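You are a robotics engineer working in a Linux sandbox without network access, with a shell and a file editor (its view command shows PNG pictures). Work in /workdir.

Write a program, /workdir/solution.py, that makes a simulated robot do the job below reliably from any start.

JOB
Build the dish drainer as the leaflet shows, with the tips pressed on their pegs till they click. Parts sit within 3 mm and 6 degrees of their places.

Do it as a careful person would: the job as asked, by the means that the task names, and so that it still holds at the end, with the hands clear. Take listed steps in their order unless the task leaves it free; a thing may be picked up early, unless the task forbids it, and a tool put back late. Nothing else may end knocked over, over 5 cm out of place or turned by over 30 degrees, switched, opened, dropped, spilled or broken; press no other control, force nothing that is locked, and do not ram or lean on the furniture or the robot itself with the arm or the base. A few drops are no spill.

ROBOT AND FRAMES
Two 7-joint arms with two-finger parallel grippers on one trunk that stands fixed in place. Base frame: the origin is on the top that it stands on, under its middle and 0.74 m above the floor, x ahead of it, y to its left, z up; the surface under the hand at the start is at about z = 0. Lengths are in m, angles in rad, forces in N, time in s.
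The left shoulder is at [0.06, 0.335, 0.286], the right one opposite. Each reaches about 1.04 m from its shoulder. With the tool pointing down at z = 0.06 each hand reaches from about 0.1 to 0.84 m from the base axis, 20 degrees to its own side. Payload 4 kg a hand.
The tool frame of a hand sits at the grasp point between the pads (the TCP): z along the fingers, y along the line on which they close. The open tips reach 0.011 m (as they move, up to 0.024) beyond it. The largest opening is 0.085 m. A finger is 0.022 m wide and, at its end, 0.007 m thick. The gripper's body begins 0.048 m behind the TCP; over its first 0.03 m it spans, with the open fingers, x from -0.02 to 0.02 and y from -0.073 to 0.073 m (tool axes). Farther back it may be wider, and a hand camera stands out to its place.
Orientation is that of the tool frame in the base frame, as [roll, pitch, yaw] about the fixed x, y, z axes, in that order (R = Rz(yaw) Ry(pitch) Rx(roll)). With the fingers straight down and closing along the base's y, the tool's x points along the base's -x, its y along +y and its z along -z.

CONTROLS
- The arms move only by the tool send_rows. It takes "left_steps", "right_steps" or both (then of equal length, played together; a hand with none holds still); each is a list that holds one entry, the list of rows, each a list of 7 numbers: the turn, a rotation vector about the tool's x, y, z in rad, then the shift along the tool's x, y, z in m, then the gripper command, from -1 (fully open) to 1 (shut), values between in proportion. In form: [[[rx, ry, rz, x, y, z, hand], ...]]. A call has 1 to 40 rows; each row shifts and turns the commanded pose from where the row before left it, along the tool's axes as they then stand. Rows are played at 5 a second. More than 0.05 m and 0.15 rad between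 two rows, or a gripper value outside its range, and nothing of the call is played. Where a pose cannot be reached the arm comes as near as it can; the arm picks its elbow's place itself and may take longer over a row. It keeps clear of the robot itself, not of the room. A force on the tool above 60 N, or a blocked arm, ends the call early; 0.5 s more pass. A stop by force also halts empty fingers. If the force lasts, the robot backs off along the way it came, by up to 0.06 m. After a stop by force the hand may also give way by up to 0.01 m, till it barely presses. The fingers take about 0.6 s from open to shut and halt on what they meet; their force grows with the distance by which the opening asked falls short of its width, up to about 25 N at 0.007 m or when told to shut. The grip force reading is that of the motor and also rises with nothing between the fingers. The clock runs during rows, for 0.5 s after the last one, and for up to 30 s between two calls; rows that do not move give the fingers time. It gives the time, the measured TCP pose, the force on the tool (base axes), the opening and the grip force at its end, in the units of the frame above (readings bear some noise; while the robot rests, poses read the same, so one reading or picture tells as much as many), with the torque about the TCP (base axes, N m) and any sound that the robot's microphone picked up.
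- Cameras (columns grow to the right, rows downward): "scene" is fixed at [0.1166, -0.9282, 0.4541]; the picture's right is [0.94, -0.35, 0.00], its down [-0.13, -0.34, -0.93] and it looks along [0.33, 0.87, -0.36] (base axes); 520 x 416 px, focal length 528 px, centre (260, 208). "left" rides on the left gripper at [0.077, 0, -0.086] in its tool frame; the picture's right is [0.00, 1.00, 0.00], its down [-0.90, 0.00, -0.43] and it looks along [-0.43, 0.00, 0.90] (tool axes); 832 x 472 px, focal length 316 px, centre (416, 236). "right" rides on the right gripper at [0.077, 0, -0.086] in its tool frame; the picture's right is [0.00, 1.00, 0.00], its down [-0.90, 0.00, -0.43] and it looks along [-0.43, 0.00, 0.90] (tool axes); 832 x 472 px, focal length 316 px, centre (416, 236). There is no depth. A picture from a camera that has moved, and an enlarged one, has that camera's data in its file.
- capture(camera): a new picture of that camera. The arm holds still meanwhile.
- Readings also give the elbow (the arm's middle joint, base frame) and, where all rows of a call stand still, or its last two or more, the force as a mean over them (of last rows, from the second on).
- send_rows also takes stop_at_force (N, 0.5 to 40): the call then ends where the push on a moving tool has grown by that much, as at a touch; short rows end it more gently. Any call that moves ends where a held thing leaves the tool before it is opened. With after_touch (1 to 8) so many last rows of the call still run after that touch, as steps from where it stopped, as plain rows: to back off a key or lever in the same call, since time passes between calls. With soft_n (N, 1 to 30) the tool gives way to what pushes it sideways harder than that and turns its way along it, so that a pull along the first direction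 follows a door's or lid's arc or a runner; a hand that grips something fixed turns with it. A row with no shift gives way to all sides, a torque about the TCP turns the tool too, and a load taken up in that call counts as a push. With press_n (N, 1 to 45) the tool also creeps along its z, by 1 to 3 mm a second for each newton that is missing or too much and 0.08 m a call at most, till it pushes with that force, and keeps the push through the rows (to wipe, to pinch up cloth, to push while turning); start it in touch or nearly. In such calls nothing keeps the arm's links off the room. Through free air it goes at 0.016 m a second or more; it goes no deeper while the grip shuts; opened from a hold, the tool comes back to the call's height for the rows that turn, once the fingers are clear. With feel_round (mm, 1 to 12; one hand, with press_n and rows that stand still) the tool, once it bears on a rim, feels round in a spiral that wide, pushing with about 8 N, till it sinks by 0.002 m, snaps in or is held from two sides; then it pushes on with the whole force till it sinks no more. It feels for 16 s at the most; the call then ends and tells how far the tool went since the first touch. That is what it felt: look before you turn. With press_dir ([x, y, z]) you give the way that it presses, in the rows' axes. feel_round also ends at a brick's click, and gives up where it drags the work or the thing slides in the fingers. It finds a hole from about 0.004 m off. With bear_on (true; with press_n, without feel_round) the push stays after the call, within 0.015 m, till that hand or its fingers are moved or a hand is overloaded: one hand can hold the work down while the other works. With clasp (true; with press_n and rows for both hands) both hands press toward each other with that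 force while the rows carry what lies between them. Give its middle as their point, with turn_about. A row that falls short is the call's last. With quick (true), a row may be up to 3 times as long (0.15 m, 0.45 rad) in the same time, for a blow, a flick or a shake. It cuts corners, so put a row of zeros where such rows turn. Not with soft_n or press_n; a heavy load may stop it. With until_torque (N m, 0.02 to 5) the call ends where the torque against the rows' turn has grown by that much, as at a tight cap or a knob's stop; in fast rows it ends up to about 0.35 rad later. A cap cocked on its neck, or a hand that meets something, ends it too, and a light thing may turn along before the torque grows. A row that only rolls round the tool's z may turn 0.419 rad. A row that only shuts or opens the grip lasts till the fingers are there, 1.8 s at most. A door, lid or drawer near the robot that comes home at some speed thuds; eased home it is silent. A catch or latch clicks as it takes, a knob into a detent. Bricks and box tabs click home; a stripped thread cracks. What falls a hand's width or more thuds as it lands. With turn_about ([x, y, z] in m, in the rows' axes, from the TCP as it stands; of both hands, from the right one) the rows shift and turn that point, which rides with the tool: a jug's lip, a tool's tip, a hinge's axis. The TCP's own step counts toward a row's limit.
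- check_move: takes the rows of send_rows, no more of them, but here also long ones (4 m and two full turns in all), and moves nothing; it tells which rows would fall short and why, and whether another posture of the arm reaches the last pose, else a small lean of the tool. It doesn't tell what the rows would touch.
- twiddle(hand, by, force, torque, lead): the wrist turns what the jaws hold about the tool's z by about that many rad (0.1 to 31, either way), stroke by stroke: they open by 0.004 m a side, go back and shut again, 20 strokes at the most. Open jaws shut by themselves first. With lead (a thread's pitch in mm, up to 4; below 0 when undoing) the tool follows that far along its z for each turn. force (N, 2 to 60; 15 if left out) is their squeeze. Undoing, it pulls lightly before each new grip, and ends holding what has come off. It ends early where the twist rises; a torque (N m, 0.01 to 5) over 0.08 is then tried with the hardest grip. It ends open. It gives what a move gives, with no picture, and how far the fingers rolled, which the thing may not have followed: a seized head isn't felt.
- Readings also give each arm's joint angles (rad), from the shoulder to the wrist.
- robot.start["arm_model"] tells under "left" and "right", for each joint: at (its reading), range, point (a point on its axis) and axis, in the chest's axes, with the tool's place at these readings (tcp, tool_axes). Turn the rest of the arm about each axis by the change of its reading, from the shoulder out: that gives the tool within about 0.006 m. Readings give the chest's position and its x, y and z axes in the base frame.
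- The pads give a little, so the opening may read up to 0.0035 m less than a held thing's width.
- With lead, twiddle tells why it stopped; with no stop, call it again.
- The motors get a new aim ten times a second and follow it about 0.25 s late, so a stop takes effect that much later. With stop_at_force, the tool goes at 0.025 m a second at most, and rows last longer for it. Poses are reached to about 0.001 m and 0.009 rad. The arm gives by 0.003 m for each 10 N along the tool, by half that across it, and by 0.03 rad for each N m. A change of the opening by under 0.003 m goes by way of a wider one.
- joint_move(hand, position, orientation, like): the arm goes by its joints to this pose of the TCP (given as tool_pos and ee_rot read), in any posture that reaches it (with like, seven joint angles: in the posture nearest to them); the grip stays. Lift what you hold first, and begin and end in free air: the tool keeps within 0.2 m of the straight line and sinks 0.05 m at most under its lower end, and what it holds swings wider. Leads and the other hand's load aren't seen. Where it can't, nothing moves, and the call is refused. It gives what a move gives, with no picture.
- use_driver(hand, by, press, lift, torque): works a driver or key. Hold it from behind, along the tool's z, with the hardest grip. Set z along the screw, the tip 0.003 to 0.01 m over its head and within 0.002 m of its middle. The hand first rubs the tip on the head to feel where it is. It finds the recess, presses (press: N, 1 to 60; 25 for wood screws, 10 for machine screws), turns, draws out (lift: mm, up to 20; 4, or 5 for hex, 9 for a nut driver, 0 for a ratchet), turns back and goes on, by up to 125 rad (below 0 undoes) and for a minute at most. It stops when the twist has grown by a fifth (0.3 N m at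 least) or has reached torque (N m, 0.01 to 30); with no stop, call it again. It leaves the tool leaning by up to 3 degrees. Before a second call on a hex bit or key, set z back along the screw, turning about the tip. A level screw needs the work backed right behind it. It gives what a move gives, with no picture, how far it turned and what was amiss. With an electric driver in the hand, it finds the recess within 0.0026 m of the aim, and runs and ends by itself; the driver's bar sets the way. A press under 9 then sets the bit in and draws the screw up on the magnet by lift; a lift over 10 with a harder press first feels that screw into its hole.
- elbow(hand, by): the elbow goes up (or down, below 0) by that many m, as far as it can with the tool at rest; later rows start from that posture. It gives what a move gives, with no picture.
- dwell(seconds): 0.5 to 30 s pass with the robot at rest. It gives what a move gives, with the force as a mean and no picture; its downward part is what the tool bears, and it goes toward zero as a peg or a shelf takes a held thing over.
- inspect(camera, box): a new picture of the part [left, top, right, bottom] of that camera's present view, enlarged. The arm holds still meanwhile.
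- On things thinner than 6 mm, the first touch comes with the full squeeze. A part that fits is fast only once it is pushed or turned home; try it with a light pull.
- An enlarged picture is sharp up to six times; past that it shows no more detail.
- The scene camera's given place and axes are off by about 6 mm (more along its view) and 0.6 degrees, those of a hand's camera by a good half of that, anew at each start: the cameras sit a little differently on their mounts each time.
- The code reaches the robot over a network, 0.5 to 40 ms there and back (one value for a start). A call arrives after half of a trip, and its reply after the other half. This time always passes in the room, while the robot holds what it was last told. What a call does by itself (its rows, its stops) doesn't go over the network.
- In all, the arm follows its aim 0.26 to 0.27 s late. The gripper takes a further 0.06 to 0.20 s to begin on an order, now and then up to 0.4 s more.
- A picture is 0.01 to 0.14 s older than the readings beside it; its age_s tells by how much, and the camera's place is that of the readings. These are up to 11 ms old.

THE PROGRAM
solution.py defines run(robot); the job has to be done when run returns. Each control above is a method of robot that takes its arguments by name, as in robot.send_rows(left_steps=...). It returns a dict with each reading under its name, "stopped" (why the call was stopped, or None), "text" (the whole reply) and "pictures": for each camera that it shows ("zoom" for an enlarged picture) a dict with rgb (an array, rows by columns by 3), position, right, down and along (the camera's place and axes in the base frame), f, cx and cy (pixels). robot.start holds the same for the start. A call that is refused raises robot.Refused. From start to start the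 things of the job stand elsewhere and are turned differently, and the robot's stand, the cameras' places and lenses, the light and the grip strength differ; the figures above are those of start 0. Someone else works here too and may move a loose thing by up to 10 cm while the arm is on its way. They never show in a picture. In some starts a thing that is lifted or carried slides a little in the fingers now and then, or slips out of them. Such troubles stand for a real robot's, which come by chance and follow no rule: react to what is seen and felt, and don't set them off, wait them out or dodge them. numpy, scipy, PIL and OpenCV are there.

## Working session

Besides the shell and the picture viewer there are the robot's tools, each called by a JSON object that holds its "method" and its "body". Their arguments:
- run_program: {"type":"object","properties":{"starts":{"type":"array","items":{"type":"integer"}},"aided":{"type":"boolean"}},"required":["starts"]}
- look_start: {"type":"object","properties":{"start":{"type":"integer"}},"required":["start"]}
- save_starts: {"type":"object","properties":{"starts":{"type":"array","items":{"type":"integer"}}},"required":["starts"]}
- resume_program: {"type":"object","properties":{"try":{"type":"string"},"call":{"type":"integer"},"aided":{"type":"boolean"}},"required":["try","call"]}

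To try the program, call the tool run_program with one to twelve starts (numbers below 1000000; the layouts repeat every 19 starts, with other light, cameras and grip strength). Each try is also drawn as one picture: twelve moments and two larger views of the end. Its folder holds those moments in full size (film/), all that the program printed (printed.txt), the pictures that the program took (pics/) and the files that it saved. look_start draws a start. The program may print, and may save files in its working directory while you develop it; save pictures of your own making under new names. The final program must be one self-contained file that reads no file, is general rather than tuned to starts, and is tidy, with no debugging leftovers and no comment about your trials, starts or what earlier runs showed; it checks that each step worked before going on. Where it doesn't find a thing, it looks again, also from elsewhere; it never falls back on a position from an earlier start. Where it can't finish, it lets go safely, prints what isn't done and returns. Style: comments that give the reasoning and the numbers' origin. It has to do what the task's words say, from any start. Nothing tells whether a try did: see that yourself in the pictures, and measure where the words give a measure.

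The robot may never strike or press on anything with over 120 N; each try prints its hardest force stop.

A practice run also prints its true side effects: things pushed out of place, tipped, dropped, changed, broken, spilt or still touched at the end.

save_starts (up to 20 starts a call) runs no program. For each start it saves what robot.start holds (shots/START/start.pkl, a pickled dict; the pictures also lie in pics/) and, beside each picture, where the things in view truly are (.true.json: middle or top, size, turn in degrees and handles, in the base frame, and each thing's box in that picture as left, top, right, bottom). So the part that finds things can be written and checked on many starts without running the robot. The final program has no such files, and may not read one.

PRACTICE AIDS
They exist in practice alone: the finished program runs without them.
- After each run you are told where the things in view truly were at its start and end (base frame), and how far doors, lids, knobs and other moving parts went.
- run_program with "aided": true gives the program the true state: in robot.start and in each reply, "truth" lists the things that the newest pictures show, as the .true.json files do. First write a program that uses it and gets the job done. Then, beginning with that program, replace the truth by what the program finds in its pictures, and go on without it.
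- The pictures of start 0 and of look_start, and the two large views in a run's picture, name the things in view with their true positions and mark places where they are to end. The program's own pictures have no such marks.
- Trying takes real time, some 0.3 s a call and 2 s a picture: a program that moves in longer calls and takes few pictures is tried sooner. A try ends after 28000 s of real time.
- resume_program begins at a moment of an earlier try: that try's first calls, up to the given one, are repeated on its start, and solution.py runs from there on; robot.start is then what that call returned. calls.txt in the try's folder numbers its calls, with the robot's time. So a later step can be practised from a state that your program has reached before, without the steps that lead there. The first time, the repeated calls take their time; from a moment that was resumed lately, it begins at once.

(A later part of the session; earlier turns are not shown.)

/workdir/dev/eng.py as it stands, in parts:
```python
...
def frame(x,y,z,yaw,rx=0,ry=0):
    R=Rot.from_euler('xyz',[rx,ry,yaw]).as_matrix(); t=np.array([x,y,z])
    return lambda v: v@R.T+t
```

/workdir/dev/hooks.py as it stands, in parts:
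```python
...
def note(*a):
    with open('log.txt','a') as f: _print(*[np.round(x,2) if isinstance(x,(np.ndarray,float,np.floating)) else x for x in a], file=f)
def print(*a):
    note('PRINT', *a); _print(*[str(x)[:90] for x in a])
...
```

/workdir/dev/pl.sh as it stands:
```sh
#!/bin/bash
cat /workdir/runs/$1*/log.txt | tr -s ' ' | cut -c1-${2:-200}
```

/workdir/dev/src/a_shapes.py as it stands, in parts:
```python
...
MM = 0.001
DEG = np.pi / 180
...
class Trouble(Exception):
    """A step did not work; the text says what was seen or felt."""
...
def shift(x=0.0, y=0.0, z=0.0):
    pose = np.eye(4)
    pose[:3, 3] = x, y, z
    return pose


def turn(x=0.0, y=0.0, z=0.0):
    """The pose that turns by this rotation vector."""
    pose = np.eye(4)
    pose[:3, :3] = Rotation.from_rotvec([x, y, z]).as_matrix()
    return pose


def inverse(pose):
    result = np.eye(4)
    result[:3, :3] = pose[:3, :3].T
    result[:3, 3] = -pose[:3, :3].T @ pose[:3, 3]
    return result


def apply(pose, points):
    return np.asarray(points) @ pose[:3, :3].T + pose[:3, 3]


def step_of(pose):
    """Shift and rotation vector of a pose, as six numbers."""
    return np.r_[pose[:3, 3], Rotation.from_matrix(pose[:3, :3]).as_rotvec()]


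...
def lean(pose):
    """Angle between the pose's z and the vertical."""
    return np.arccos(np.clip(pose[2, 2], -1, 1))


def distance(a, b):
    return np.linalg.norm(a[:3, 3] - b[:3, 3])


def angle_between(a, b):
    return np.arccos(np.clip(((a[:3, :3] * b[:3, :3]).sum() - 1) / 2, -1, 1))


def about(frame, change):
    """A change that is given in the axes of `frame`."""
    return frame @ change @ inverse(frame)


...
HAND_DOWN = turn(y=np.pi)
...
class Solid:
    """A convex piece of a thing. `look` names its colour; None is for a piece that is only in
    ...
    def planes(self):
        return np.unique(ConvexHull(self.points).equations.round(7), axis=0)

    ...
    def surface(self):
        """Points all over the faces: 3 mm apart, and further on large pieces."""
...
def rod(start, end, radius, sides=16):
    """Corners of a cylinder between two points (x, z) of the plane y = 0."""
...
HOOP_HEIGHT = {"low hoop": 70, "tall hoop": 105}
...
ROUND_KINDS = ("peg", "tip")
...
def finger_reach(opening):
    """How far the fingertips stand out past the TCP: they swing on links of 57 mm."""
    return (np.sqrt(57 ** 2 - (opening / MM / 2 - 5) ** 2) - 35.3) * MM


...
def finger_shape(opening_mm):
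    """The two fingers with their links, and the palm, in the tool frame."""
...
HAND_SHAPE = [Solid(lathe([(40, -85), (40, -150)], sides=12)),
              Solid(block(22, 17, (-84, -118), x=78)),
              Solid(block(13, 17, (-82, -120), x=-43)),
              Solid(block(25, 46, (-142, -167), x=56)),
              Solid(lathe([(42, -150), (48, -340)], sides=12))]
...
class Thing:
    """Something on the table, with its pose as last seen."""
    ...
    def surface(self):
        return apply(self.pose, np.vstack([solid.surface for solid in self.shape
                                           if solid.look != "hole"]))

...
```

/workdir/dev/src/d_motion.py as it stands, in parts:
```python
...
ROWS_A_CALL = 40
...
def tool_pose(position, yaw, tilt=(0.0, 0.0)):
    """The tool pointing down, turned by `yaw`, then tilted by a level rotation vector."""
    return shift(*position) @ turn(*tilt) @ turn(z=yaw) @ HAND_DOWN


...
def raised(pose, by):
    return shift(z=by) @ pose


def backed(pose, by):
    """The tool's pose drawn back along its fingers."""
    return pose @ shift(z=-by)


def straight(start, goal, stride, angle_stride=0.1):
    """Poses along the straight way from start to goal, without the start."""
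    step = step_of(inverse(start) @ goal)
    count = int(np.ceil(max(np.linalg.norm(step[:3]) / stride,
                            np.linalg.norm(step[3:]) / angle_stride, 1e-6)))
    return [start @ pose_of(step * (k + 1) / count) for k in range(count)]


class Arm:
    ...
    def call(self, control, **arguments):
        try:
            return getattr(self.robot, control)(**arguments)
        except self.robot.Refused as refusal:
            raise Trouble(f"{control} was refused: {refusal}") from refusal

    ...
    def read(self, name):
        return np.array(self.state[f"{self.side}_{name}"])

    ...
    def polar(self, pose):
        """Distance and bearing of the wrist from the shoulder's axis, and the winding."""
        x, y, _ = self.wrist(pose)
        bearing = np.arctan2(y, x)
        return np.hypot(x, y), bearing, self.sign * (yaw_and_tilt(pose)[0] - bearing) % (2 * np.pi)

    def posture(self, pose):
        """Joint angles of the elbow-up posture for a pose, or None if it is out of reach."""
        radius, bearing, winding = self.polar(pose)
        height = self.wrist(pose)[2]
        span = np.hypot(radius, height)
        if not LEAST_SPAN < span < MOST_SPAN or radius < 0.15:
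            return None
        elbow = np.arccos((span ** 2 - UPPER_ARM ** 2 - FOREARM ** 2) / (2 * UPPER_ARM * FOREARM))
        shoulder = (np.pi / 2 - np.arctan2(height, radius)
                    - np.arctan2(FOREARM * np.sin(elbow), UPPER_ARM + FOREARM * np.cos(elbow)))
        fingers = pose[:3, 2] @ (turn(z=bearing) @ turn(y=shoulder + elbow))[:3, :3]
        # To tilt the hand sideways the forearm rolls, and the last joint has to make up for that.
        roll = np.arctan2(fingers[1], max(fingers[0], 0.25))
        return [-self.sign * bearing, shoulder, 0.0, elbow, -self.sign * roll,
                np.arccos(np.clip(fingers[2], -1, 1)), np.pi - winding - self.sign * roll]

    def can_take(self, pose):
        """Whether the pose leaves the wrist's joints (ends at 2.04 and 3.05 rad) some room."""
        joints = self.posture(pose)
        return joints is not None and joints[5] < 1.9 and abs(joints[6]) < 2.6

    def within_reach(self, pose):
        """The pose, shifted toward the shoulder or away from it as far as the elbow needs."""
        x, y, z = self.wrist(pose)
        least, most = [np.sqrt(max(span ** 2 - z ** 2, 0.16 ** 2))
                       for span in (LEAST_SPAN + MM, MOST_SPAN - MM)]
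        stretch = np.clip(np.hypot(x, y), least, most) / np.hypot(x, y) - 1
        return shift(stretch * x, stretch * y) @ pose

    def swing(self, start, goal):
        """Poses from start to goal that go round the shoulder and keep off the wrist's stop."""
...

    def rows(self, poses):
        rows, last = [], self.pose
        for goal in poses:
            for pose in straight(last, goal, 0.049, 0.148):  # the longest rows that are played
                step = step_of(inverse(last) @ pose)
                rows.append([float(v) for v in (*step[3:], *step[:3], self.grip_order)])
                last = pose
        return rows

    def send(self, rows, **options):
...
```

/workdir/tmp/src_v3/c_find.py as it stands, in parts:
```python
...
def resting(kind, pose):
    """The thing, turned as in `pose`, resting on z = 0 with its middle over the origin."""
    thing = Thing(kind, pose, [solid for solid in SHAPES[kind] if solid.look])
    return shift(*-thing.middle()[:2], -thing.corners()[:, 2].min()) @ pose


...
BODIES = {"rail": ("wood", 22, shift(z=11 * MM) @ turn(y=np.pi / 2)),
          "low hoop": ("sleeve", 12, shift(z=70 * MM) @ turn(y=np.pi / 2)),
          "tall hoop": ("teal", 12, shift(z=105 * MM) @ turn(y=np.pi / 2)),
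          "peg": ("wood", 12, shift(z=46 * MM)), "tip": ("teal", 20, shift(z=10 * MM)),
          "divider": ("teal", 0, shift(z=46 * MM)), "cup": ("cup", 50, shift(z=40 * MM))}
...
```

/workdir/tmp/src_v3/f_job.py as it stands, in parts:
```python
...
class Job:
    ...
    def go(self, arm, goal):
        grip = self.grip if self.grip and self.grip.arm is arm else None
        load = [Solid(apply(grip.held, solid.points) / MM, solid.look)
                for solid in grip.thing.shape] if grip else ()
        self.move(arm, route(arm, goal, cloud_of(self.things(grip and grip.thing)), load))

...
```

```bash
cd /workdir; dev/pl.sh 018 160; python - <<'P'
import pickle,numpy as np,re
out=pickle.load(open('runs/018_start0/out.pkl','rb'))
ok=np.array(['every' in o[5] for o in out]); j7=np.array([abs(o[2][6]) for o in out]); w=np.array([abs(o[3][2]-np.pi) for o in out])
print(len(out),ok.sum())
for lo,hi in ((0,1),(1,2),(2,2.6),(2.6,3),(3,9)):
    m=(j7>=lo)&(j7<hi); print(lo,hi,m.sum(),ok[m].sum())
for o in out:
    if 'every' not in o[5] and abs(o[2][6])<2.6: print(o[0],np.round(o[2],2),np.round(o[3],2),o[4],o[5][28:150])
P
```

```text
left [ 0.43 0.67 0. 1.53 0.83 1.25 -0.58] [ 0.26 0.69 -0.26 1.53 -0.68 1.16 -1.1 ] 4.55 3.37 0.54 None
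left [ 0.27 0.17 0. 2.41 1.21 0.77 -0.68] [ 0.01 0.18 -0.28 2.41 -1.28 0.72 -0.82] 5.03 1.67 0.21 None
left [0.48 0.1 0. 2.49 0.15 0.23 0.2 ] [ 0.82 0.09 0.39 2.5 -2.74 0.24 2.8 ] 3.09 1.16 0.36 None
left [ 1.49 0.54 0. 1.81 -0.86 1.15 0.52] [ 0.37 0.82 -1.33 2.01 -1.63 -1.57 3.06] 1.76 107.5 44.3 None
left [ 0.4 0.4 0. 2.08 1.21 0.79 -0.71] [-0.44 1.13 -1.61 2.06 -2.03 -0.63 0.07] 5.06 1.41 0.32 None
left [0.58 0.27 0. 2.28 1.15 0.59 2.04] [-0.33 1.2 -1.81 2.27 -1.53 -0.84 2.44] 2.25 1.18 0.35 None
left [ 1.3 0.24 0. 2.4 -1.15 0.6 -2.07] [ 0.32 0.74 -1.46 2.39 -1.49 -1.43 0.81] 4.06 0.32 0.4 None
left [ 1.34 0.72 0. 1.44 -0.65 1.49 0.37] [ 0.68 1.07 -1.35 1.6 -1.83 -2.05 3.06] 2.13 10.91 20.74 None
right [ 0.12 0.54 0. 1.81 0.8 1.21 -0.46] [-0.08 0.56 -0.26 1.82 -0.69 1.13 -0.89] 4.4 0.46 0.43 None
right [ 0.97 0.75 0. 1.4 -0.62 1.52 0.35] [ 0.55 0.63 -0.35 1.44 0.56 1.35 0.13] 2.17 30.01 49.09 None
right [ 1.24 0.52 0. 1.87 -0.99 1.01 0.63] [ 0.55 0.63 -0.35 1.44 0.56 1.35 0.13] 1.53 114.34 94.37 None
right [0.61 0.37 0. 2.08 1.2 0.73 2.32] [-0.18 0.7 -1.18 1.98 0. 0.42 1. ] 2.02 11.96 3.53 None
 STOPPED stopped in row 17 (left hand): the arm was blocked (hand on the other arm); the commanded pose is no
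right [ 0.76 0.82 0. 1.21 -0.13 1.88 0.05] [ 0.54 0.8 -0.46 1.33 0.17 1.68 -0.02] 2.97 72.12 14.57 stopped in row 17 (left hand): the arm was blocked (hand on t
 STOPPED stopped in row 5 (right hand): the arm was blocked (hand on the other arm); the commanded pose is no
right [ 0.59 0.74 0. 1.41 -0.17 1.75 0.07] [ 0.48 0.79 -0.39 1.37 0.07 1.69 0.02] 2.9 127.84 15.08 stopped in row 5 (right hand): the arm was blocked (hand on t
 STOPPED stopped in row 4 (left hand): the arm was blocked (arm near the other arm); the commanded pose is no
right [ 1.21 0.17 0. 2.45 -1.16 0.6 -2.09] [ 0.14 1.05 -1.28 1.44 0.56 1.76 -0.61] 4.08 44.39 84.38 stopped in row 4 (left hand): the arm was blocked (arm near 
right [ 1.29 0.3 0. 2.29 -1.21 0.74 0.73] [ 0.13 1.27 -1.66 1.47 0.8 1.92 -0.79] 1.2 54.64 135.14 None
 STOPPED stopped in row 9 (left hand): the arm was blocked (hand on the other arm); the commanded pose is now
260 198
0 1 116 88
1 2 28 21
2 2.6 18 11
2.6 3 60 48
3 9 38 30
right [ 1.35  0.98  0.    2.31 -1.28  1.02  0.05] [0.3  1.35 1.81] 27  row 16, 17, 18, 19, 20, 21, 22, 23, 24, 25, 26, 27 (row 16: the arm would meet the other arm; short by 0.016 m and 0.07 r
right [ 1.82  0.82  0.    2.46 -1.17  0.73 -0.13] [0.27 1.82 2.09] 30  row 16, 17, 18, 19, 20, 21, 22, 23, 24, 25, 26, 27, 28, 29, 30 (row 16: the arm would meet the other arm; short by 0.014 
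right [ 1.13  0.75  0.    2.03 -1.1   0.58 -2.5 ] [0.4  1.13 4.54] 25  row 17, 18, 19, 20, 21, 22, 23, 24, 25 (row 17: the arm would meet the other arm; short by 0.027 m and 0.087 rad; no clea
right [ 0.64  0.6   0.    2.43  0.56  0.68 -2.35] [0.27 0.64 6.06] 39  row 37, 38, 39 (row 37: the arm would meet the other arm; short by 0.018 m and 0.0 rad; no clear posture reaches the last
right [ 0.98  0.85  0.    1.89 -0.48  1.13  0.15] [0.44 0.98 2.51] 21  row 16, 17, 18, 19, 20, 21 (row 16: the arm would meet the other arm; short by 0.023 m and 0.052 rad; no clear posture re
right [ 0.52  0.91  0.    2.08  1.25  0.98 -0.83] [0.38 0.52 5.22] 34  row 29, 30, 31, 32, 33, 34 (row 29: the arm would meet the other arm; short by 0.012 m and 0.07 rad; no clear posture rea
right [ 1.02  1.08  0.    2.26 -1.28  1.   -0.  ] [0.31 1.02 1.87] 20  row 13, 14, 15, 16, 17, 18, 19, 20 (row 13: the arm would meet the other arm; short by 0.004 m and 0.017 rad; another pos
right [ 0.91  0.63  0.    1.99 -0.99  0.61  0.87] [0.41 0.91 1.28] 22  row 16, 17, 18, 22 (row 16: the arm would meet the other arm; short by 0.005 m and 0.017 rad; no clear posture reaches th
right [ 1.01  0.93  0.    1.34 -0.4   1.57  0.18] [0.58 1.01 2.56] 25  row 18, 19, 20, 21, 22, 23, 24, 25 (row 18: the arm would meet the other arm; short by 0.005 m and 0.017 rad; another pos
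right [ 0.9   0.45  0.    2.23 -0.67  0.82  0.47] [0.32 0.9  2.  ] 17  row 13, 14, 15, 16, 17 (row 13: the arm would meet the other arm; short by 0.017 m and 0.052 rad; no clear posture reache
right [ 0.88  0.78  0.    1.96 -1.01  0.5  -1.61] [0.42 0.88 3.74] 24  row 20, 23, 24 (row 20: the arm would meet the other arm; short by 0.009 m and 0.017 rad; no clear posture reaches the la
right [ 0.88  0.81  0.    2.   -0.35  0.47 -0.48] [0.41 0.88 3.27] 26  row 23, 24, 25, 26 (row 23: the arm would meet the other arm; short by 0.02 m and 0.0 rad; no clear posture reaches the l
right [ 1.47  0.81  0.    1.53 -0.56  1.08  0.64] [0.53 1.47 1.94] 30  row 19, 20, 21, 22, 23, 24, 25, 26, 27, 28, 29, 30 (row 19: the arm would meet the other arm; short by 0.035 m and 0.07 r
right [ 0.78  0.8   0.    1.69 -0.4   1.08  0.36] [0.49 0.78 2.39] 20  row 19, 20 (row 19: the arm would meet the other arm; short by 0.009 m and 0.0 rad; no clear posture reaches the last pos
right [ 0.89  0.64  0.    2.07 -1.22  0.76 -2.52] [0.38 0.89 4.44] 23  row 18, 19, 20, 23 (row 18: the arm would meet the other arm; short by 0.007 m and 0.035 rad; no clear posture reaches th
right [ 0.82  0.9   0.    1.93 -0.07  1.09  0.02] [0.43 0.82 3.06] 20  row 15, 16, 17, 18, 19, 20 (row 15: the arm would meet the other arm; short by 0.005 m and 0.017 rad; no clear posture re
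right [ 0.81  0.91  0.    2.39 -1.09  1.19 -1.69] [0.28 0.81 3.73] 24  row 19, 20, 21, 23, 24 (row 19: the arm would meet the other arm; short by 0.011 m and 0.052 rad; no clear posture reache
right [0.87 0.77 0.   2.04 1.1  0.57 2.53] [0.39 0.87 1.71] 23  row 17, 18, 19, 20, 21, 22, 23 (row 17: the arm would meet the other arm; short by 0.007 m and 0.0 rad; no clear posture 
right [ 0.93  0.94  0.    1.39 -0.18  1.58  0.08] [0.57 0.93 2.88] 25  row 19, 20, 21, 22 (row 19: the arm would meet the other arm; short by 0.007 m and 0.017 rad; another posture of the arm 
right [ 1.58  0.63  0.    2.22 -1.1   0.55  0.62] [0.34 1.58 1.42] 29  row 17, 18, 19, 20, 21, 22, 23, 24, 25, 26, 27, 28, 29 (row 17: the arm would meet the other arm; short by 0.025 m and 0.
right [ 1.03  0.48  0.    2.34 -0.93  0.66  0.45] [0.29 1.03 1.77] 19  row 13, 14, 15, 16, 17, 18, 19 (row 13: the arm would meet the other arm; short by 0.007 m and 0.017 rad; no clear postur
right [ 0.9   0.91  0.    1.77 -1.2   1.17  0.23] [0.47 0.9  1.72] 22  row 22 (row 22: the arm would meet the other arm; short by 0.041 m and 0.0 rad; no clear posture reaches the last pose fr
right [ 0.76  0.92  0.    1.51  0.16  1.49 -0.07] [0.54 0.76 3.37] 24  row 24 (row 24: the arm would meet the other arm; short by 0.004 m and 0.0 rad; no clear posture reaches the last pose fr
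right [ 0.47  0.56  0.    2.18  1.02  0.42 -1.19] [0.35 0.47 5.34] 34  row 34 (row 34: the arm would meet the other arm; short by 0.031 m and 0.0 rad; no clear posture reaches the last pose fr
right [ 1.42  0.45  0.    2.31 -0.52  0.83  0.31] [0.3  1.42 2.31] 23  row 14, 15, 16, 17, 18, 19, 20, 21, 22, 23 (row 14: the arm would meet the other arm; short by 0.028 m and 0.07 rad; anot
right [ 1.02  0.8   0.    2.13 -1.15  0.89 -1.84] [0.37 1.02 3.83] 27  row 20, 21, 22, 23, 24, 26, 27 (row 20: the arm would meet the other arm; short by 0.018 m and 0.052 rad; no clear postur
right [ 1.27  0.72  0.    2.04 -1.    0.41  1.24] [0.4  1.27 0.9 ] 26  row 17, 18, 19, 20, 21, 22, 23, 24, 25, 26 (row 17: the arm would meet the other arm; short by 0.026 m and 0.087 rad; ano
right [ 1.    1.01  0.    1.42 -0.33  1.45  0.14] [0.56 1.   2.67] 25  row 19, 20, 21, 22 (row 19: the arm would meet the other arm; short by 0.03 m and 0.052 rad; another posture of the arm r
right [ 1.59  0.79  0.    2.22 -1.18  0.72  0.93] [0.34 1.59 1.03] 31  row 18, 19, 20, 21, 22, 23, 24, 25, 26, 27, 28, 29, 30, 31 (row 18: the arm would meet the other arm; short by 0.029 m an
right [ 1.08  0.84  0.    2.01 -1.17  0.67  0.97] [0.4  1.08 1.  ] 26  row 19, 20, 21, 22, 23, 25, 26 (row 19: the arm would meet the other arm; short by 0.014 m and 0.052 rad; no clear postur
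right [ 0.53  0.58  0.    2.44  0.9   0.67 -1.77] [0.27 0.53 5.82] 37  row 37 (row 37: the arm would meet the other arm; short by 0.041 m and 0.0 rad; another posture of the arm reaches the la
right [ 1.83  0.92  0.    2.32 -1.28  1.08 -2.52] [0.3  1.83 4.39] 36  row 18, 19, 20, 21, 22, 23, 24, 25, 26, 27, 28, 29, 30, 31, 32, 33, 34, 35, 36 (row 18: the arm would meet the other arm;
right [ 0.97  0.85  0.    1.59 -1.    0.99 -2.57] [0.52 0.97 4.71] 26  row 19, 20, 21, 22 (row 19: the arm would meet the other arm; short by 0.012 m and 0.052 rad; another posture of the arm 
right [ 0.9   0.64  0.    1.86 -0.79  0.31 -1.33] [0.44 0.9  3.68] 23  row 19, 20 (row 19: the arm would meet the other arm; short by 0.018 m and 0.035 rad; no clear posture reaches the last p
right [ 0.93  1.42  0.    0.57 -0.76  1.89  0.1 ] [0.7  0.93 2.28] 29  row 25, 26, 29 (row 25: the arm would meet the other arm; short by 0.025 m and 0.035 rad; another posture of the arm reac
right [ 0.92  1.36  0.    0.88  0.29  1.92 -0.03] [0.66 0.92 3.45] 31  row 30, 31 (row 30: the arm would meet the other arm; short by 0.015 m and 0.0 rad; no clear posture reaches the last pos
right [ 1.11  0.89  0.    2.39 -1.17  0.87 -2.17] [0.28 1.11 4.14] 25  row 17, 18, 19, 20, 21, 22, 23, 24, 25 (row 17: the arm would meet the other arm; short by 0.02 m and 0.07 rad; no clear 
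right [ 1.47  0.94  0.    1.89 -0.97  1.21  0.13] [0.44 1.47 2.04] 28  row 17, 18, 19, 20, 21, 22, 23, 24, 25, 26, 27, 28 (row 17: the arm would meet the other arm; short by 0.02 m and 0.052 r
right [ 1.15  1.03  0.    1.4  -0.    1.5   0.  ] [0.57 1.15 3.14] 30  row 21, 22, 23, 24, 25, 26, 27 (row 21: the arm would meet the other arm; short by 0.029 m and 0.052 rad; another posture
right [ 0.84  0.61  0.    2.25 -1.11  0.88  0.25] [0.33 0.84 1.78] 17  row 13, 14, 16, 17 (row 13: the arm would meet the other arm; short by 0.009 m and 0.035 rad; no clear posture reaches th
right [ 1.07  0.84  0.    2.31 -1.21  0.78  0.03] [0.31 1.07 1.9 ] 20  row 14, 15, 16, 17, 18, 19, 20 (row 14: the arm would meet the other arm; short by 0.023 m and 0.087 rad; no clear postur
right [ 1.31  0.57  0.    2.04 -0.62  0.88  0.5 ] [0.39 1.31 2.03] 23  row 15, 16, 17, 18, 19, 20, 21, 22, 23 (row 15: the arm would meet the other arm; short by 0.02 m and 0.052 rad; another 
```

```bash
cd /workdir; python - <<'P'
s=open('/workdir/dev/src/d_motion.py').read()
s=s.replace("elbow, -self.sign * roll,\n","elbow, self.sign * roll,\n")
s=s.replace('''    def within_reach(self, pose):''','''    def has_strayed(self):
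        """After slanted poses the elbow may be left far to one side, or the forearm rolled over."""
        joints = np.abs(self.read("joint angles"))
        return joints[2] > 0.9 or joints[4] > 1.6

    def within_reach(self, pose):''')
s=s.replace('''    def rows(self, poses):
        rows, last = [], self.pose
        for goal in poses:
            for pose in straight(last, goal, 0.049, 0.148):  # the longest rows that are played
                step = step_of(inverse(last) @ pose)
                rows.append([float(v) for v in (*step[3:], *step[:3], self.grip_order)])
                last = pose
        return rows
''','''    def rows(self, poses, longest=(0.049, 0.148)):
        rows, last = [], self.pose
        for goal in poses:
            for pose in straight(last, goal, *longest):
                step = step_of(inverse(last) @ pose)
                rows.append([float(v) for v in (*step[3:], *step[:3], self.grip_order)])
                last = pose
        return rows

    def reaches(self, poses):
        """Whether the robot says that it can follow these poses from where it is."""
        some = poses[::-int(np.ceil(len(poses) / ROWS_A_CALL))][::-1]
        reply = self.call("check_move", **{f"{self.side}_steps": [self.rows(some, (1, 4))]})
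        if "fall short" in reply["text"]: note('    check_move !!', reply["text"][:200])  # LOG
        return "fall short" not in reply["text"]
''')
open('/workdir/dev/src/d_motion.py','w').write(s)
P
cat > dev/src/e_plan.py <<'P'
# ---------------------------------------------------------------------------------------------
# Choosing a grip, a way, a place to look from and a place to set a part down
# ---------------------------------------------------------------------------------------------

ENTRY_ROOM, EXIT_ROOM = 12 * MM, 7 * MM  # by how much the fingers are wider than the part
HALF_FINGER = 11 * MM
WALL_X = 0.77  # the table ends at a wall 0.78 to 0.79 m ahead
ROOMY = 0.03  # more room than this is not worth anything
SEAT_LIMIT, STOPOVER_LIMIT = 30, 70  # the dearest grips that are used for each
SIGHT_LINE = [Solid(rod((77, -86), (14, -4), 5))]  # from the camera to the fingertips


def clearance(shape, pose, cloud):
    """The least distance of a shape from table, wall and a cloud of points, up to ROOMY."""
    corners = apply(pose, np.vstack([solid.points for solid in shape]))
    low, high = corners.min(0), corners.max(0)
    least = min(ROOMY, low[2], WALL_X - high[0])
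    if least > 0:
        near = apply(inverse(pose), cloud[((cloud > low - least) & (cloud < high + least)).all(1)])
        for solid in shape:
            points = near[np.abs(near - solid.centre).max(1) < solid.radius + max(least, 0)]
            if len(points) and solid.look != "hole":
                least = min(least, (points @ solid.planes[:, :3].T + solid.planes[:, 3]).max(1).min())
    return least


def hand_clearance(pose, opening, cloud):
    """The hand's body is known less well than its fingers, so it keeps 8 mm more."""
    fingers = clearance(finger_shape(round(opening / MM)), pose, cloud)
    return fingers if fingers < 0 else min(fingers, clearance(HAND_SHAPE, pose, cloud) - 8 * MM)


def cloud_of(things):
    return np.vstack([thing.surface() for thing in things])


class Site:
    """Where a part can be pinched, in the part's frame and in mm. The fingers close along the
    frame's y and come from its z, or slanted from there; their foremost corner passes the point
    by `depth`. A `flat` site is for a part that lies so low that they have to touch the floor."""

    def __init__(self, point, closing, toward, width, depth, cost, flat=False):
        self.frame = shift(*np.array(point) * MM)
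        self.frame[:3, :3] = np.c_[np.cross(closing, toward), closing, toward]
        self.width, self.depth, self.cost, self.flat = width * MM, depth * MM, cost, flat

    def tool(self, slant):
        """The tool's pose. If the finger's middle can't come over the point, its corner does."""
        sine = abs(np.sin(slant))
        inward = min(HALF_FINGER, self.depth / max(2 * sine, 1e-9))
        bite = (self.depth - inward * sine) / np.cos(slant)
        return (self.frame @ turn(y=slant) @ HAND_DOWN
                @ shift((HALF_FINGER - inward) * np.sign(slant), 0, bite - finger_reach(self.width)))


def grip_sites(kind):
    """The firm grips from above come first. The others are for a part that has fallen over; those
    that cost SEAT_LIMIT only serve to turn it up again."""
    x, y, z = np.eye(3)
    if kind == "rail":
        return [Site((along, 0, 14), y, z, 22, depth, abs(along) / 40 + (9 - depth) / 3)
                for along in range(-72, 73, 18) for depth in (9, 6)] + [
            Site((along, 3, 11), z, y, 22, 7, SEAT_LIMIT + abs(along) / 40) for along in (0, -45, 45)]
    if kind.endswith("hoop"):
        top = HOOP_HEIGHT[kind]
        rolled = [Site((0, 0, top), *turn(x=roll * DEG)[:3, 1:3].T, 12, 5, 4 + roll / 30, True)
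                  for roll in range(15, 91, 15)]
        legs = [Site((s * 50, 0, top - below), x, y, 6, 3.2, 3 + abs(below - 38) / 8, True)
                for s in (-1, 1) for below in (30, 38, 46)]
        return [Site((0, 0, top), y, z, 12, 12, 0), Site((0, 0, top), y, z, 12, 9, 1)] + rolled + legs
    if kind == "peg":
        return [Site((0, 0, 85), y, z, 12, 14, 0), Site((0, 0, 85), y, z, 12, 11, 1),
                Site((0, 0, 80), y, x, 12, 5, 4, True), Site((0, 0, 55), y, x, 12, 5, 6, True)]
    if kind == "tip":
        return [Site((0, 0, 12), y, z, 21, 7, 0), Site((0, 0, 12), y, z, 21, 4.5, 1.5),
                Site((0, 0, 9), y, x, 21, 7.5, SEAT_LIMIT), Site((0, 0, 7), y, -z, 21, 8, SEAT_LIMIT)]
    if kind == "cup":
        walls = [Site((0, 23.5, 68), y, z, 3, depth, (12 - depth) / 3) for depth in (12, 9)]
        ends = [Site((63.5, aside, 70), x, z, 3, 9, SEAT_LIMIT) for aside in (0, -6, 6)]
        outside = [Site(point, y, toward, 50, 12, SEAT_LIMIT + 1)
                   for point, toward in (((0, 0, 14), -z), ((35, 0, 14), -z), ((50, 0, 55), x))]
        return walls + ends + outside
    return [Site((0, 0, 80), y, z, 4, 12, 0), Site((0, 0, 80), y, z, 4, 9, 1),
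            Site((0, 0, 80), x, y, 42, 0.6, 4, True)]


def likenesses(kind, pose, flipped=False):
    """The poses in which a part looks and fits as in this one. A rail and a divider are also the
    same when `flipped` over; of a round part that lies, one likeness has its y level."""
    count = 24 if kind in ROUND_KINDS else 2
    if kind in ROUND_KINDS and abs(pose[2, 2]) < 0.99:
        pose = pose @ turn(z=np.arctan2(pose[2, 1], pose[2, 0]))
    poses = [pose @ turn(z=2 * np.pi * k / count) for k in range(count)]
    if flipped and kind in ("rail", "divider"):
        poses += [like @ about(shift(*BODIES[kind][2][:3, 3]), HAND_DOWN) for like in poses]
    return poses


class Grip:
    """One way to take a part and bring it to a goal."""

    def __init__(self, arm, thing, site, tool, cost, picking, placing):
        self.arm, self.thing, self.site, self.cost = arm, thing, site, cost
        self.held = inverse(tool)  # the part's pose in the tool frame
        # The part's poses; how wide the fingers come; how far over its goal the part is let go.
        self.start, self.opening, _ = picking
        self.goal, _, self.short = placing

    def tool_for(self, pose):
        """The tool's pose that has the part at this one."""
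        return pose @ inverse(self.held)


def pose_cost(arm, pose):
    """Best is an upright hand on its own side, well inside its reach and far from the wrist's
    stop and from poses that have failed."""
    slant = np.pi - lean(pose)
    if slant > 80 * DEG or not arm.can_take(pose):
        return np.inf
    radius, _, winding = arm.polar(pose)
    failures = sum(distance(pose, other) < 0.1 and angle_between(pose, other) < 10 * DEG
                   for other in arm.failed)
    return (slant / (25 * DEG) + (max(slant - 30 * DEG, 0) / (20 * DEG)) ** 2 + 3 * abs(pose[2, 1])
            + (max(0.32 - radius, radius - 0.6, 0) / 0.06) ** 2
            + (max(-arm.sign * pose[1, 3] - 0.05, 0) / 0.09) ** 2
            + 0.3 * abs(winding - np.pi / 2) / np.pi + max(abs(winding - np.pi) - 2.1, 0)
            + 4 * failures)


def best_end(arm, ends, tool, width, ways, cloud, limit):
    """Of the poses `ends` of a part, the one at which the hand (`tool`, in the part's frame) fits
    best. Shut, it goes straight up or down; open, along its fingers. `ways` lists (opening, height
    over the end, cost). Gives the cost and (end, opening, height), or None for these."""
    options = [(pose_cost(arm, end @ tool), end) for end in ends]
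    options = [(cost + extra, end, opening, short) for cost, end in options
               for opening, short, extra in ways if cost + extra < limit]
    best = None
    for cost, end, opening, short in sorted(options, key=lambda option: option[0]):
        if cost >= limit:
            break
        pose = raised(end @ tool, short)
        checks = ([(raised(pose, up), width) for up in (0, 0.02, 0.05)]
                  + [(backed(pose, back), opening) for back in (0, 0.015, 0.04, 0.07)])
        room = ROOMY
        for check in checks:
            if room > MM:
                room = min(room, hand_clearance(*check, cloud))
        if room > MM:
            cost += max(4.9 * MM - room, 0) / (2 * MM) + 2 * (clearance(SIGHT_LINE, pose, cloud) < 0)
            if cost < limit:
                limit, best = cost, (end, opening, short)
    return limit, best


def choose_grip(arms, thing, goals, cloud, limit, may_fall=False):
    """The cheapest grip with which an arm gets at both the part and one of the goals, or None.
    If the part `may_fall` the last few millimetres, the fingers needn't fit in at the goal."""
    starts = likenesses(thing.kind, thing.pose, True)
    own = Thing(thing.kind, shift(z=1)).surface()
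    options = []
    for site, slant in itertools.product(grip_sites(thing.kind), np.arange(-60, 61, 15) * DEG):
        tool = site.tool(slant)
        # The camera can't see a long part's foot behind the fingers.
        behind = 0 if thing.kind == "rail" else max(-inverse(tool)[0, 3] - 0.015, 0) / 0.015
        options.append((site.cost + behind, abs(slant) / (25 * DEG), site, tool))
    best = None
    for cost, least_more, site, tool in sorted(options, key=lambda option: option[0] + option[1]):
        if cost + least_more >= limit:
            break
        wide, narrow = site.width + ENTRY_ROOM, site.width + EXIT_ROOM
        if any(hand_clearance(raised(backed(tool, back), 1), narrow, own) < MM for back in (0, 0.015)):
            continue
        falls = [(narrow, short * MM, short / 3) for short in ((0, 6, 11) if may_fall else (0,))]
        for arm in arms:
            first, picking = best_end(arm, starts, tool, site.width, [(wide, 0, 0), (narrow, 0, 1.5)],
                                      cloud, limit - cost)
            if picking:
                second, placing = best_end(arm, goals, tool, site.width, falls, cloud,
                                           limit - cost - first)
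                if placing:
                    limit = cost + first + second
                    best = Grip(arm, thing, site, tool, limit, picking, placing)
    return best


def stopover_turns(kind):
    """How a part can be set down on the way to its seat, the furthest along first. A rail that is
    let go 35 degrees short of upright drops the rest of the way. Upside down, a tip or the cup
    needs two quarter turns. Peg, hoops and dividers can only lie."""
    if kind == "rail":
        return [np.eye(4), turn(x=35 * DEG), turn(x=np.pi / 2)]
    if kind in ("tip", "cup"):
        return [np.eye(4), turn(y=np.pi / 2), turn(y=-np.pi / 2), turn(x=np.pi / 2)]
    return [turn(y=np.pi / 2)] if kind == "peg" else [turn(x=np.pi / 2), turn(x=-np.pi / 2)]


def free_poses(kind, turned, area, cloud):
    """Poses on the table for a part that is turned so: for each of twelve headings, the two
    places with most room round it near the middle of the arms' reach."""
    taken = KDTree(cloud[:, :2])
    rest = resting(kind, turned)
    points = Thing(kind, rest).surface()
    points = points[::len(points) // 60 + 1]
    spots = np.mgrid[0.2:0.6:0.025, area[0][1] + 0.12:area[1][1] - 0.1:0.025].reshape(2, -1).T
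    poses = []
    for yaw in np.arange(12) * np.pi / 6:
        footprint = apply(turn(z=yaw), points)[:, :2]
        room = taken.query(spots[:, None] + footprint, distance_upper_bound=0.09)[0].min(1)
        worth = np.where(room > 0.015, np.minimum(room, 0.09), -9)
        worth -= 0.12 * np.linalg.norm((spots - [0.38, 0]) * [2, 1], axis=1)
        for _ in range(2):
            if worth.max() > -1:
                spot = spots[worth.argmax()]
                poses.append(shift(*spot) @ turn(z=yaw) @ rest)
                worth[np.linalg.norm(spots - spot, axis=1) < 0.2] = -9
    return poses


def viewpoint(arm, target, away, winding, cloud):
    """A pose with the fingers pointing at the target from about `away`, with room round the hand
    and about this winding; slanted or further off where that is needed."""
    x, y, _ = target - arm.shoulder
    yaw = np.arctan2(y, x) + arm.sign * winding * DEG
    tilts = [(0, 0)] + [slant * DEG * np.array([np.cos(way), np.sin(way)])
                        for slant in (15, 30) for way in np.arange(8) * np.pi / 4]
    poses = [backed(tool_pose(target, yaw, tilt), away + more)
             for tilt in tilts for more in (0, 0.05, 0.1)]
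    costs = [pose_cost(arm, pose) + 30 * np.linalg.norm(pose[:3, 3] - target) for pose in poses]
    for k in np.argsort(costs):
        if costs[k] < np.inf and hand_clearance(poses[k], arm.opening, cloud) > 0.018:
            return poses[k]
    return None


def route(arm, goal, cloud, load, lowest=0.0):
    """Three lists of poses that lead up, round the shoulder and down to the goal, as low as leaves
    2 cm of room, or else 1 cm. `load` is the shape of what is held, in the tool frame."""
    start = arm.pose
    heights = np.arange(max(min(max(start[2, 3], goal[2, 3]), 0.2), lowest), 0.52, 0.025)
    for room, height in itertools.product((0.02, 0.008), heights):
        rise, descent = [[end] + [arm.within_reach(pose) for pose in
                                  straight(end, raised(end, max(height - end[2, 3], 0)), 0.03)]
                         for end in (start, goal)]
        way = arm.swing(rise[-1], descent[-1])
        if all(hand_clearance(pose, arm.opening, cloud) > room - 5 * MM
               and (not load or clearance(load, pose, cloud) > room) for pose in way[::-1]):
            return rise[1:], way, descent[::-1]
    raise Trouble("there is no free way for the hand")
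P
```

```text
(no output)
```

```bash
cd /workdir; grep -h "between" runs/01[57]_*/log.txt | python -c "
import sys,re
import numpy as np
r=[[float(x) for x in l.split(']')[1].split()[:3]] for l in sys.stdin]
r=np.array([x for x in r if len(x)==3 and x[2]<=1]); o=np.argsort(r[:,0]+r[:,2]); print(len(r)); print(r[o[:14]].tolist())"
grep -h "placed" runs/017_*/log.txt | python -c "
import sys
r=sorted([(round(float(l.split('miss')[1].split()[1])+float(l.split('miss')[1].split()[2]),2),l.split('miss')[1].split()[:3]) for l in sys.stdin]); print(r[:16])"
grep -h -B1 "heard" runs/017_*/log.txt | tr -s ' ' | cut -c1-90 | head -12; grep -h -c "sink -8" runs/017_*/log.txt | tr '\n' ' '
```

```text
[(-0.06, ['0.0', '0.0', '-0.06']), (0.67, ['4.3', '0.4', '0.27']), (0.82, ['0.31', '0.37', '0.45']), (1.11, ['0.4', '0.95', '0.16']), (1.17, ['1.52', '0.89', '0.28']), (1.21, ['1.31', '0.97', '0.24']), (1.26, ['0.75', '0.96', '0.3']), (1.27, ['0.71', '0.95', '0.32']), (1.33, ['0.78', '0.96', '0.37']), (1.43, ['0.57', '0.75', '0.68']), (1.48, ['1.62', '0.68', '0.8']), (1.49, ['0.97', '0.97', '0.52']), (1.59, ['0.64', '0.8', '0.79']), (1.63, ['0.57', '0.85', '0.78']), (1.64, ['0.29', '0.83', '0.81']), (1.64, ['0.33', '0.89', '0.75'])]
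 sink 0 -> [ 1.04 -0.03 2.27] [ 0.5 -0.3 0.4]
 heard snap
--
 sink 0 -> [1.33 0.19 1.38] [ 0. 0.5 -0.1]
 heard snap
--
 sink 0 -> [ 1.2 -0.09 5.69] [-0.1 -0.3 0.2]
 heard snap
--
 sink 0 -> [0.85 0.73 5.36] [-0.2 0.4 0.1]
 heard snap
--
2 21 0 0 0 3 14 15 3 2 3 3 Traceback (most recent call last):
  File "<string>", line 4, in <module>
    r=[[float(x) for x in l.split(']')[1].split()[:3]] for l in sys.stdin]
                          ~~~~~~~~~~~~^^^
IndexError: list index out of range
```

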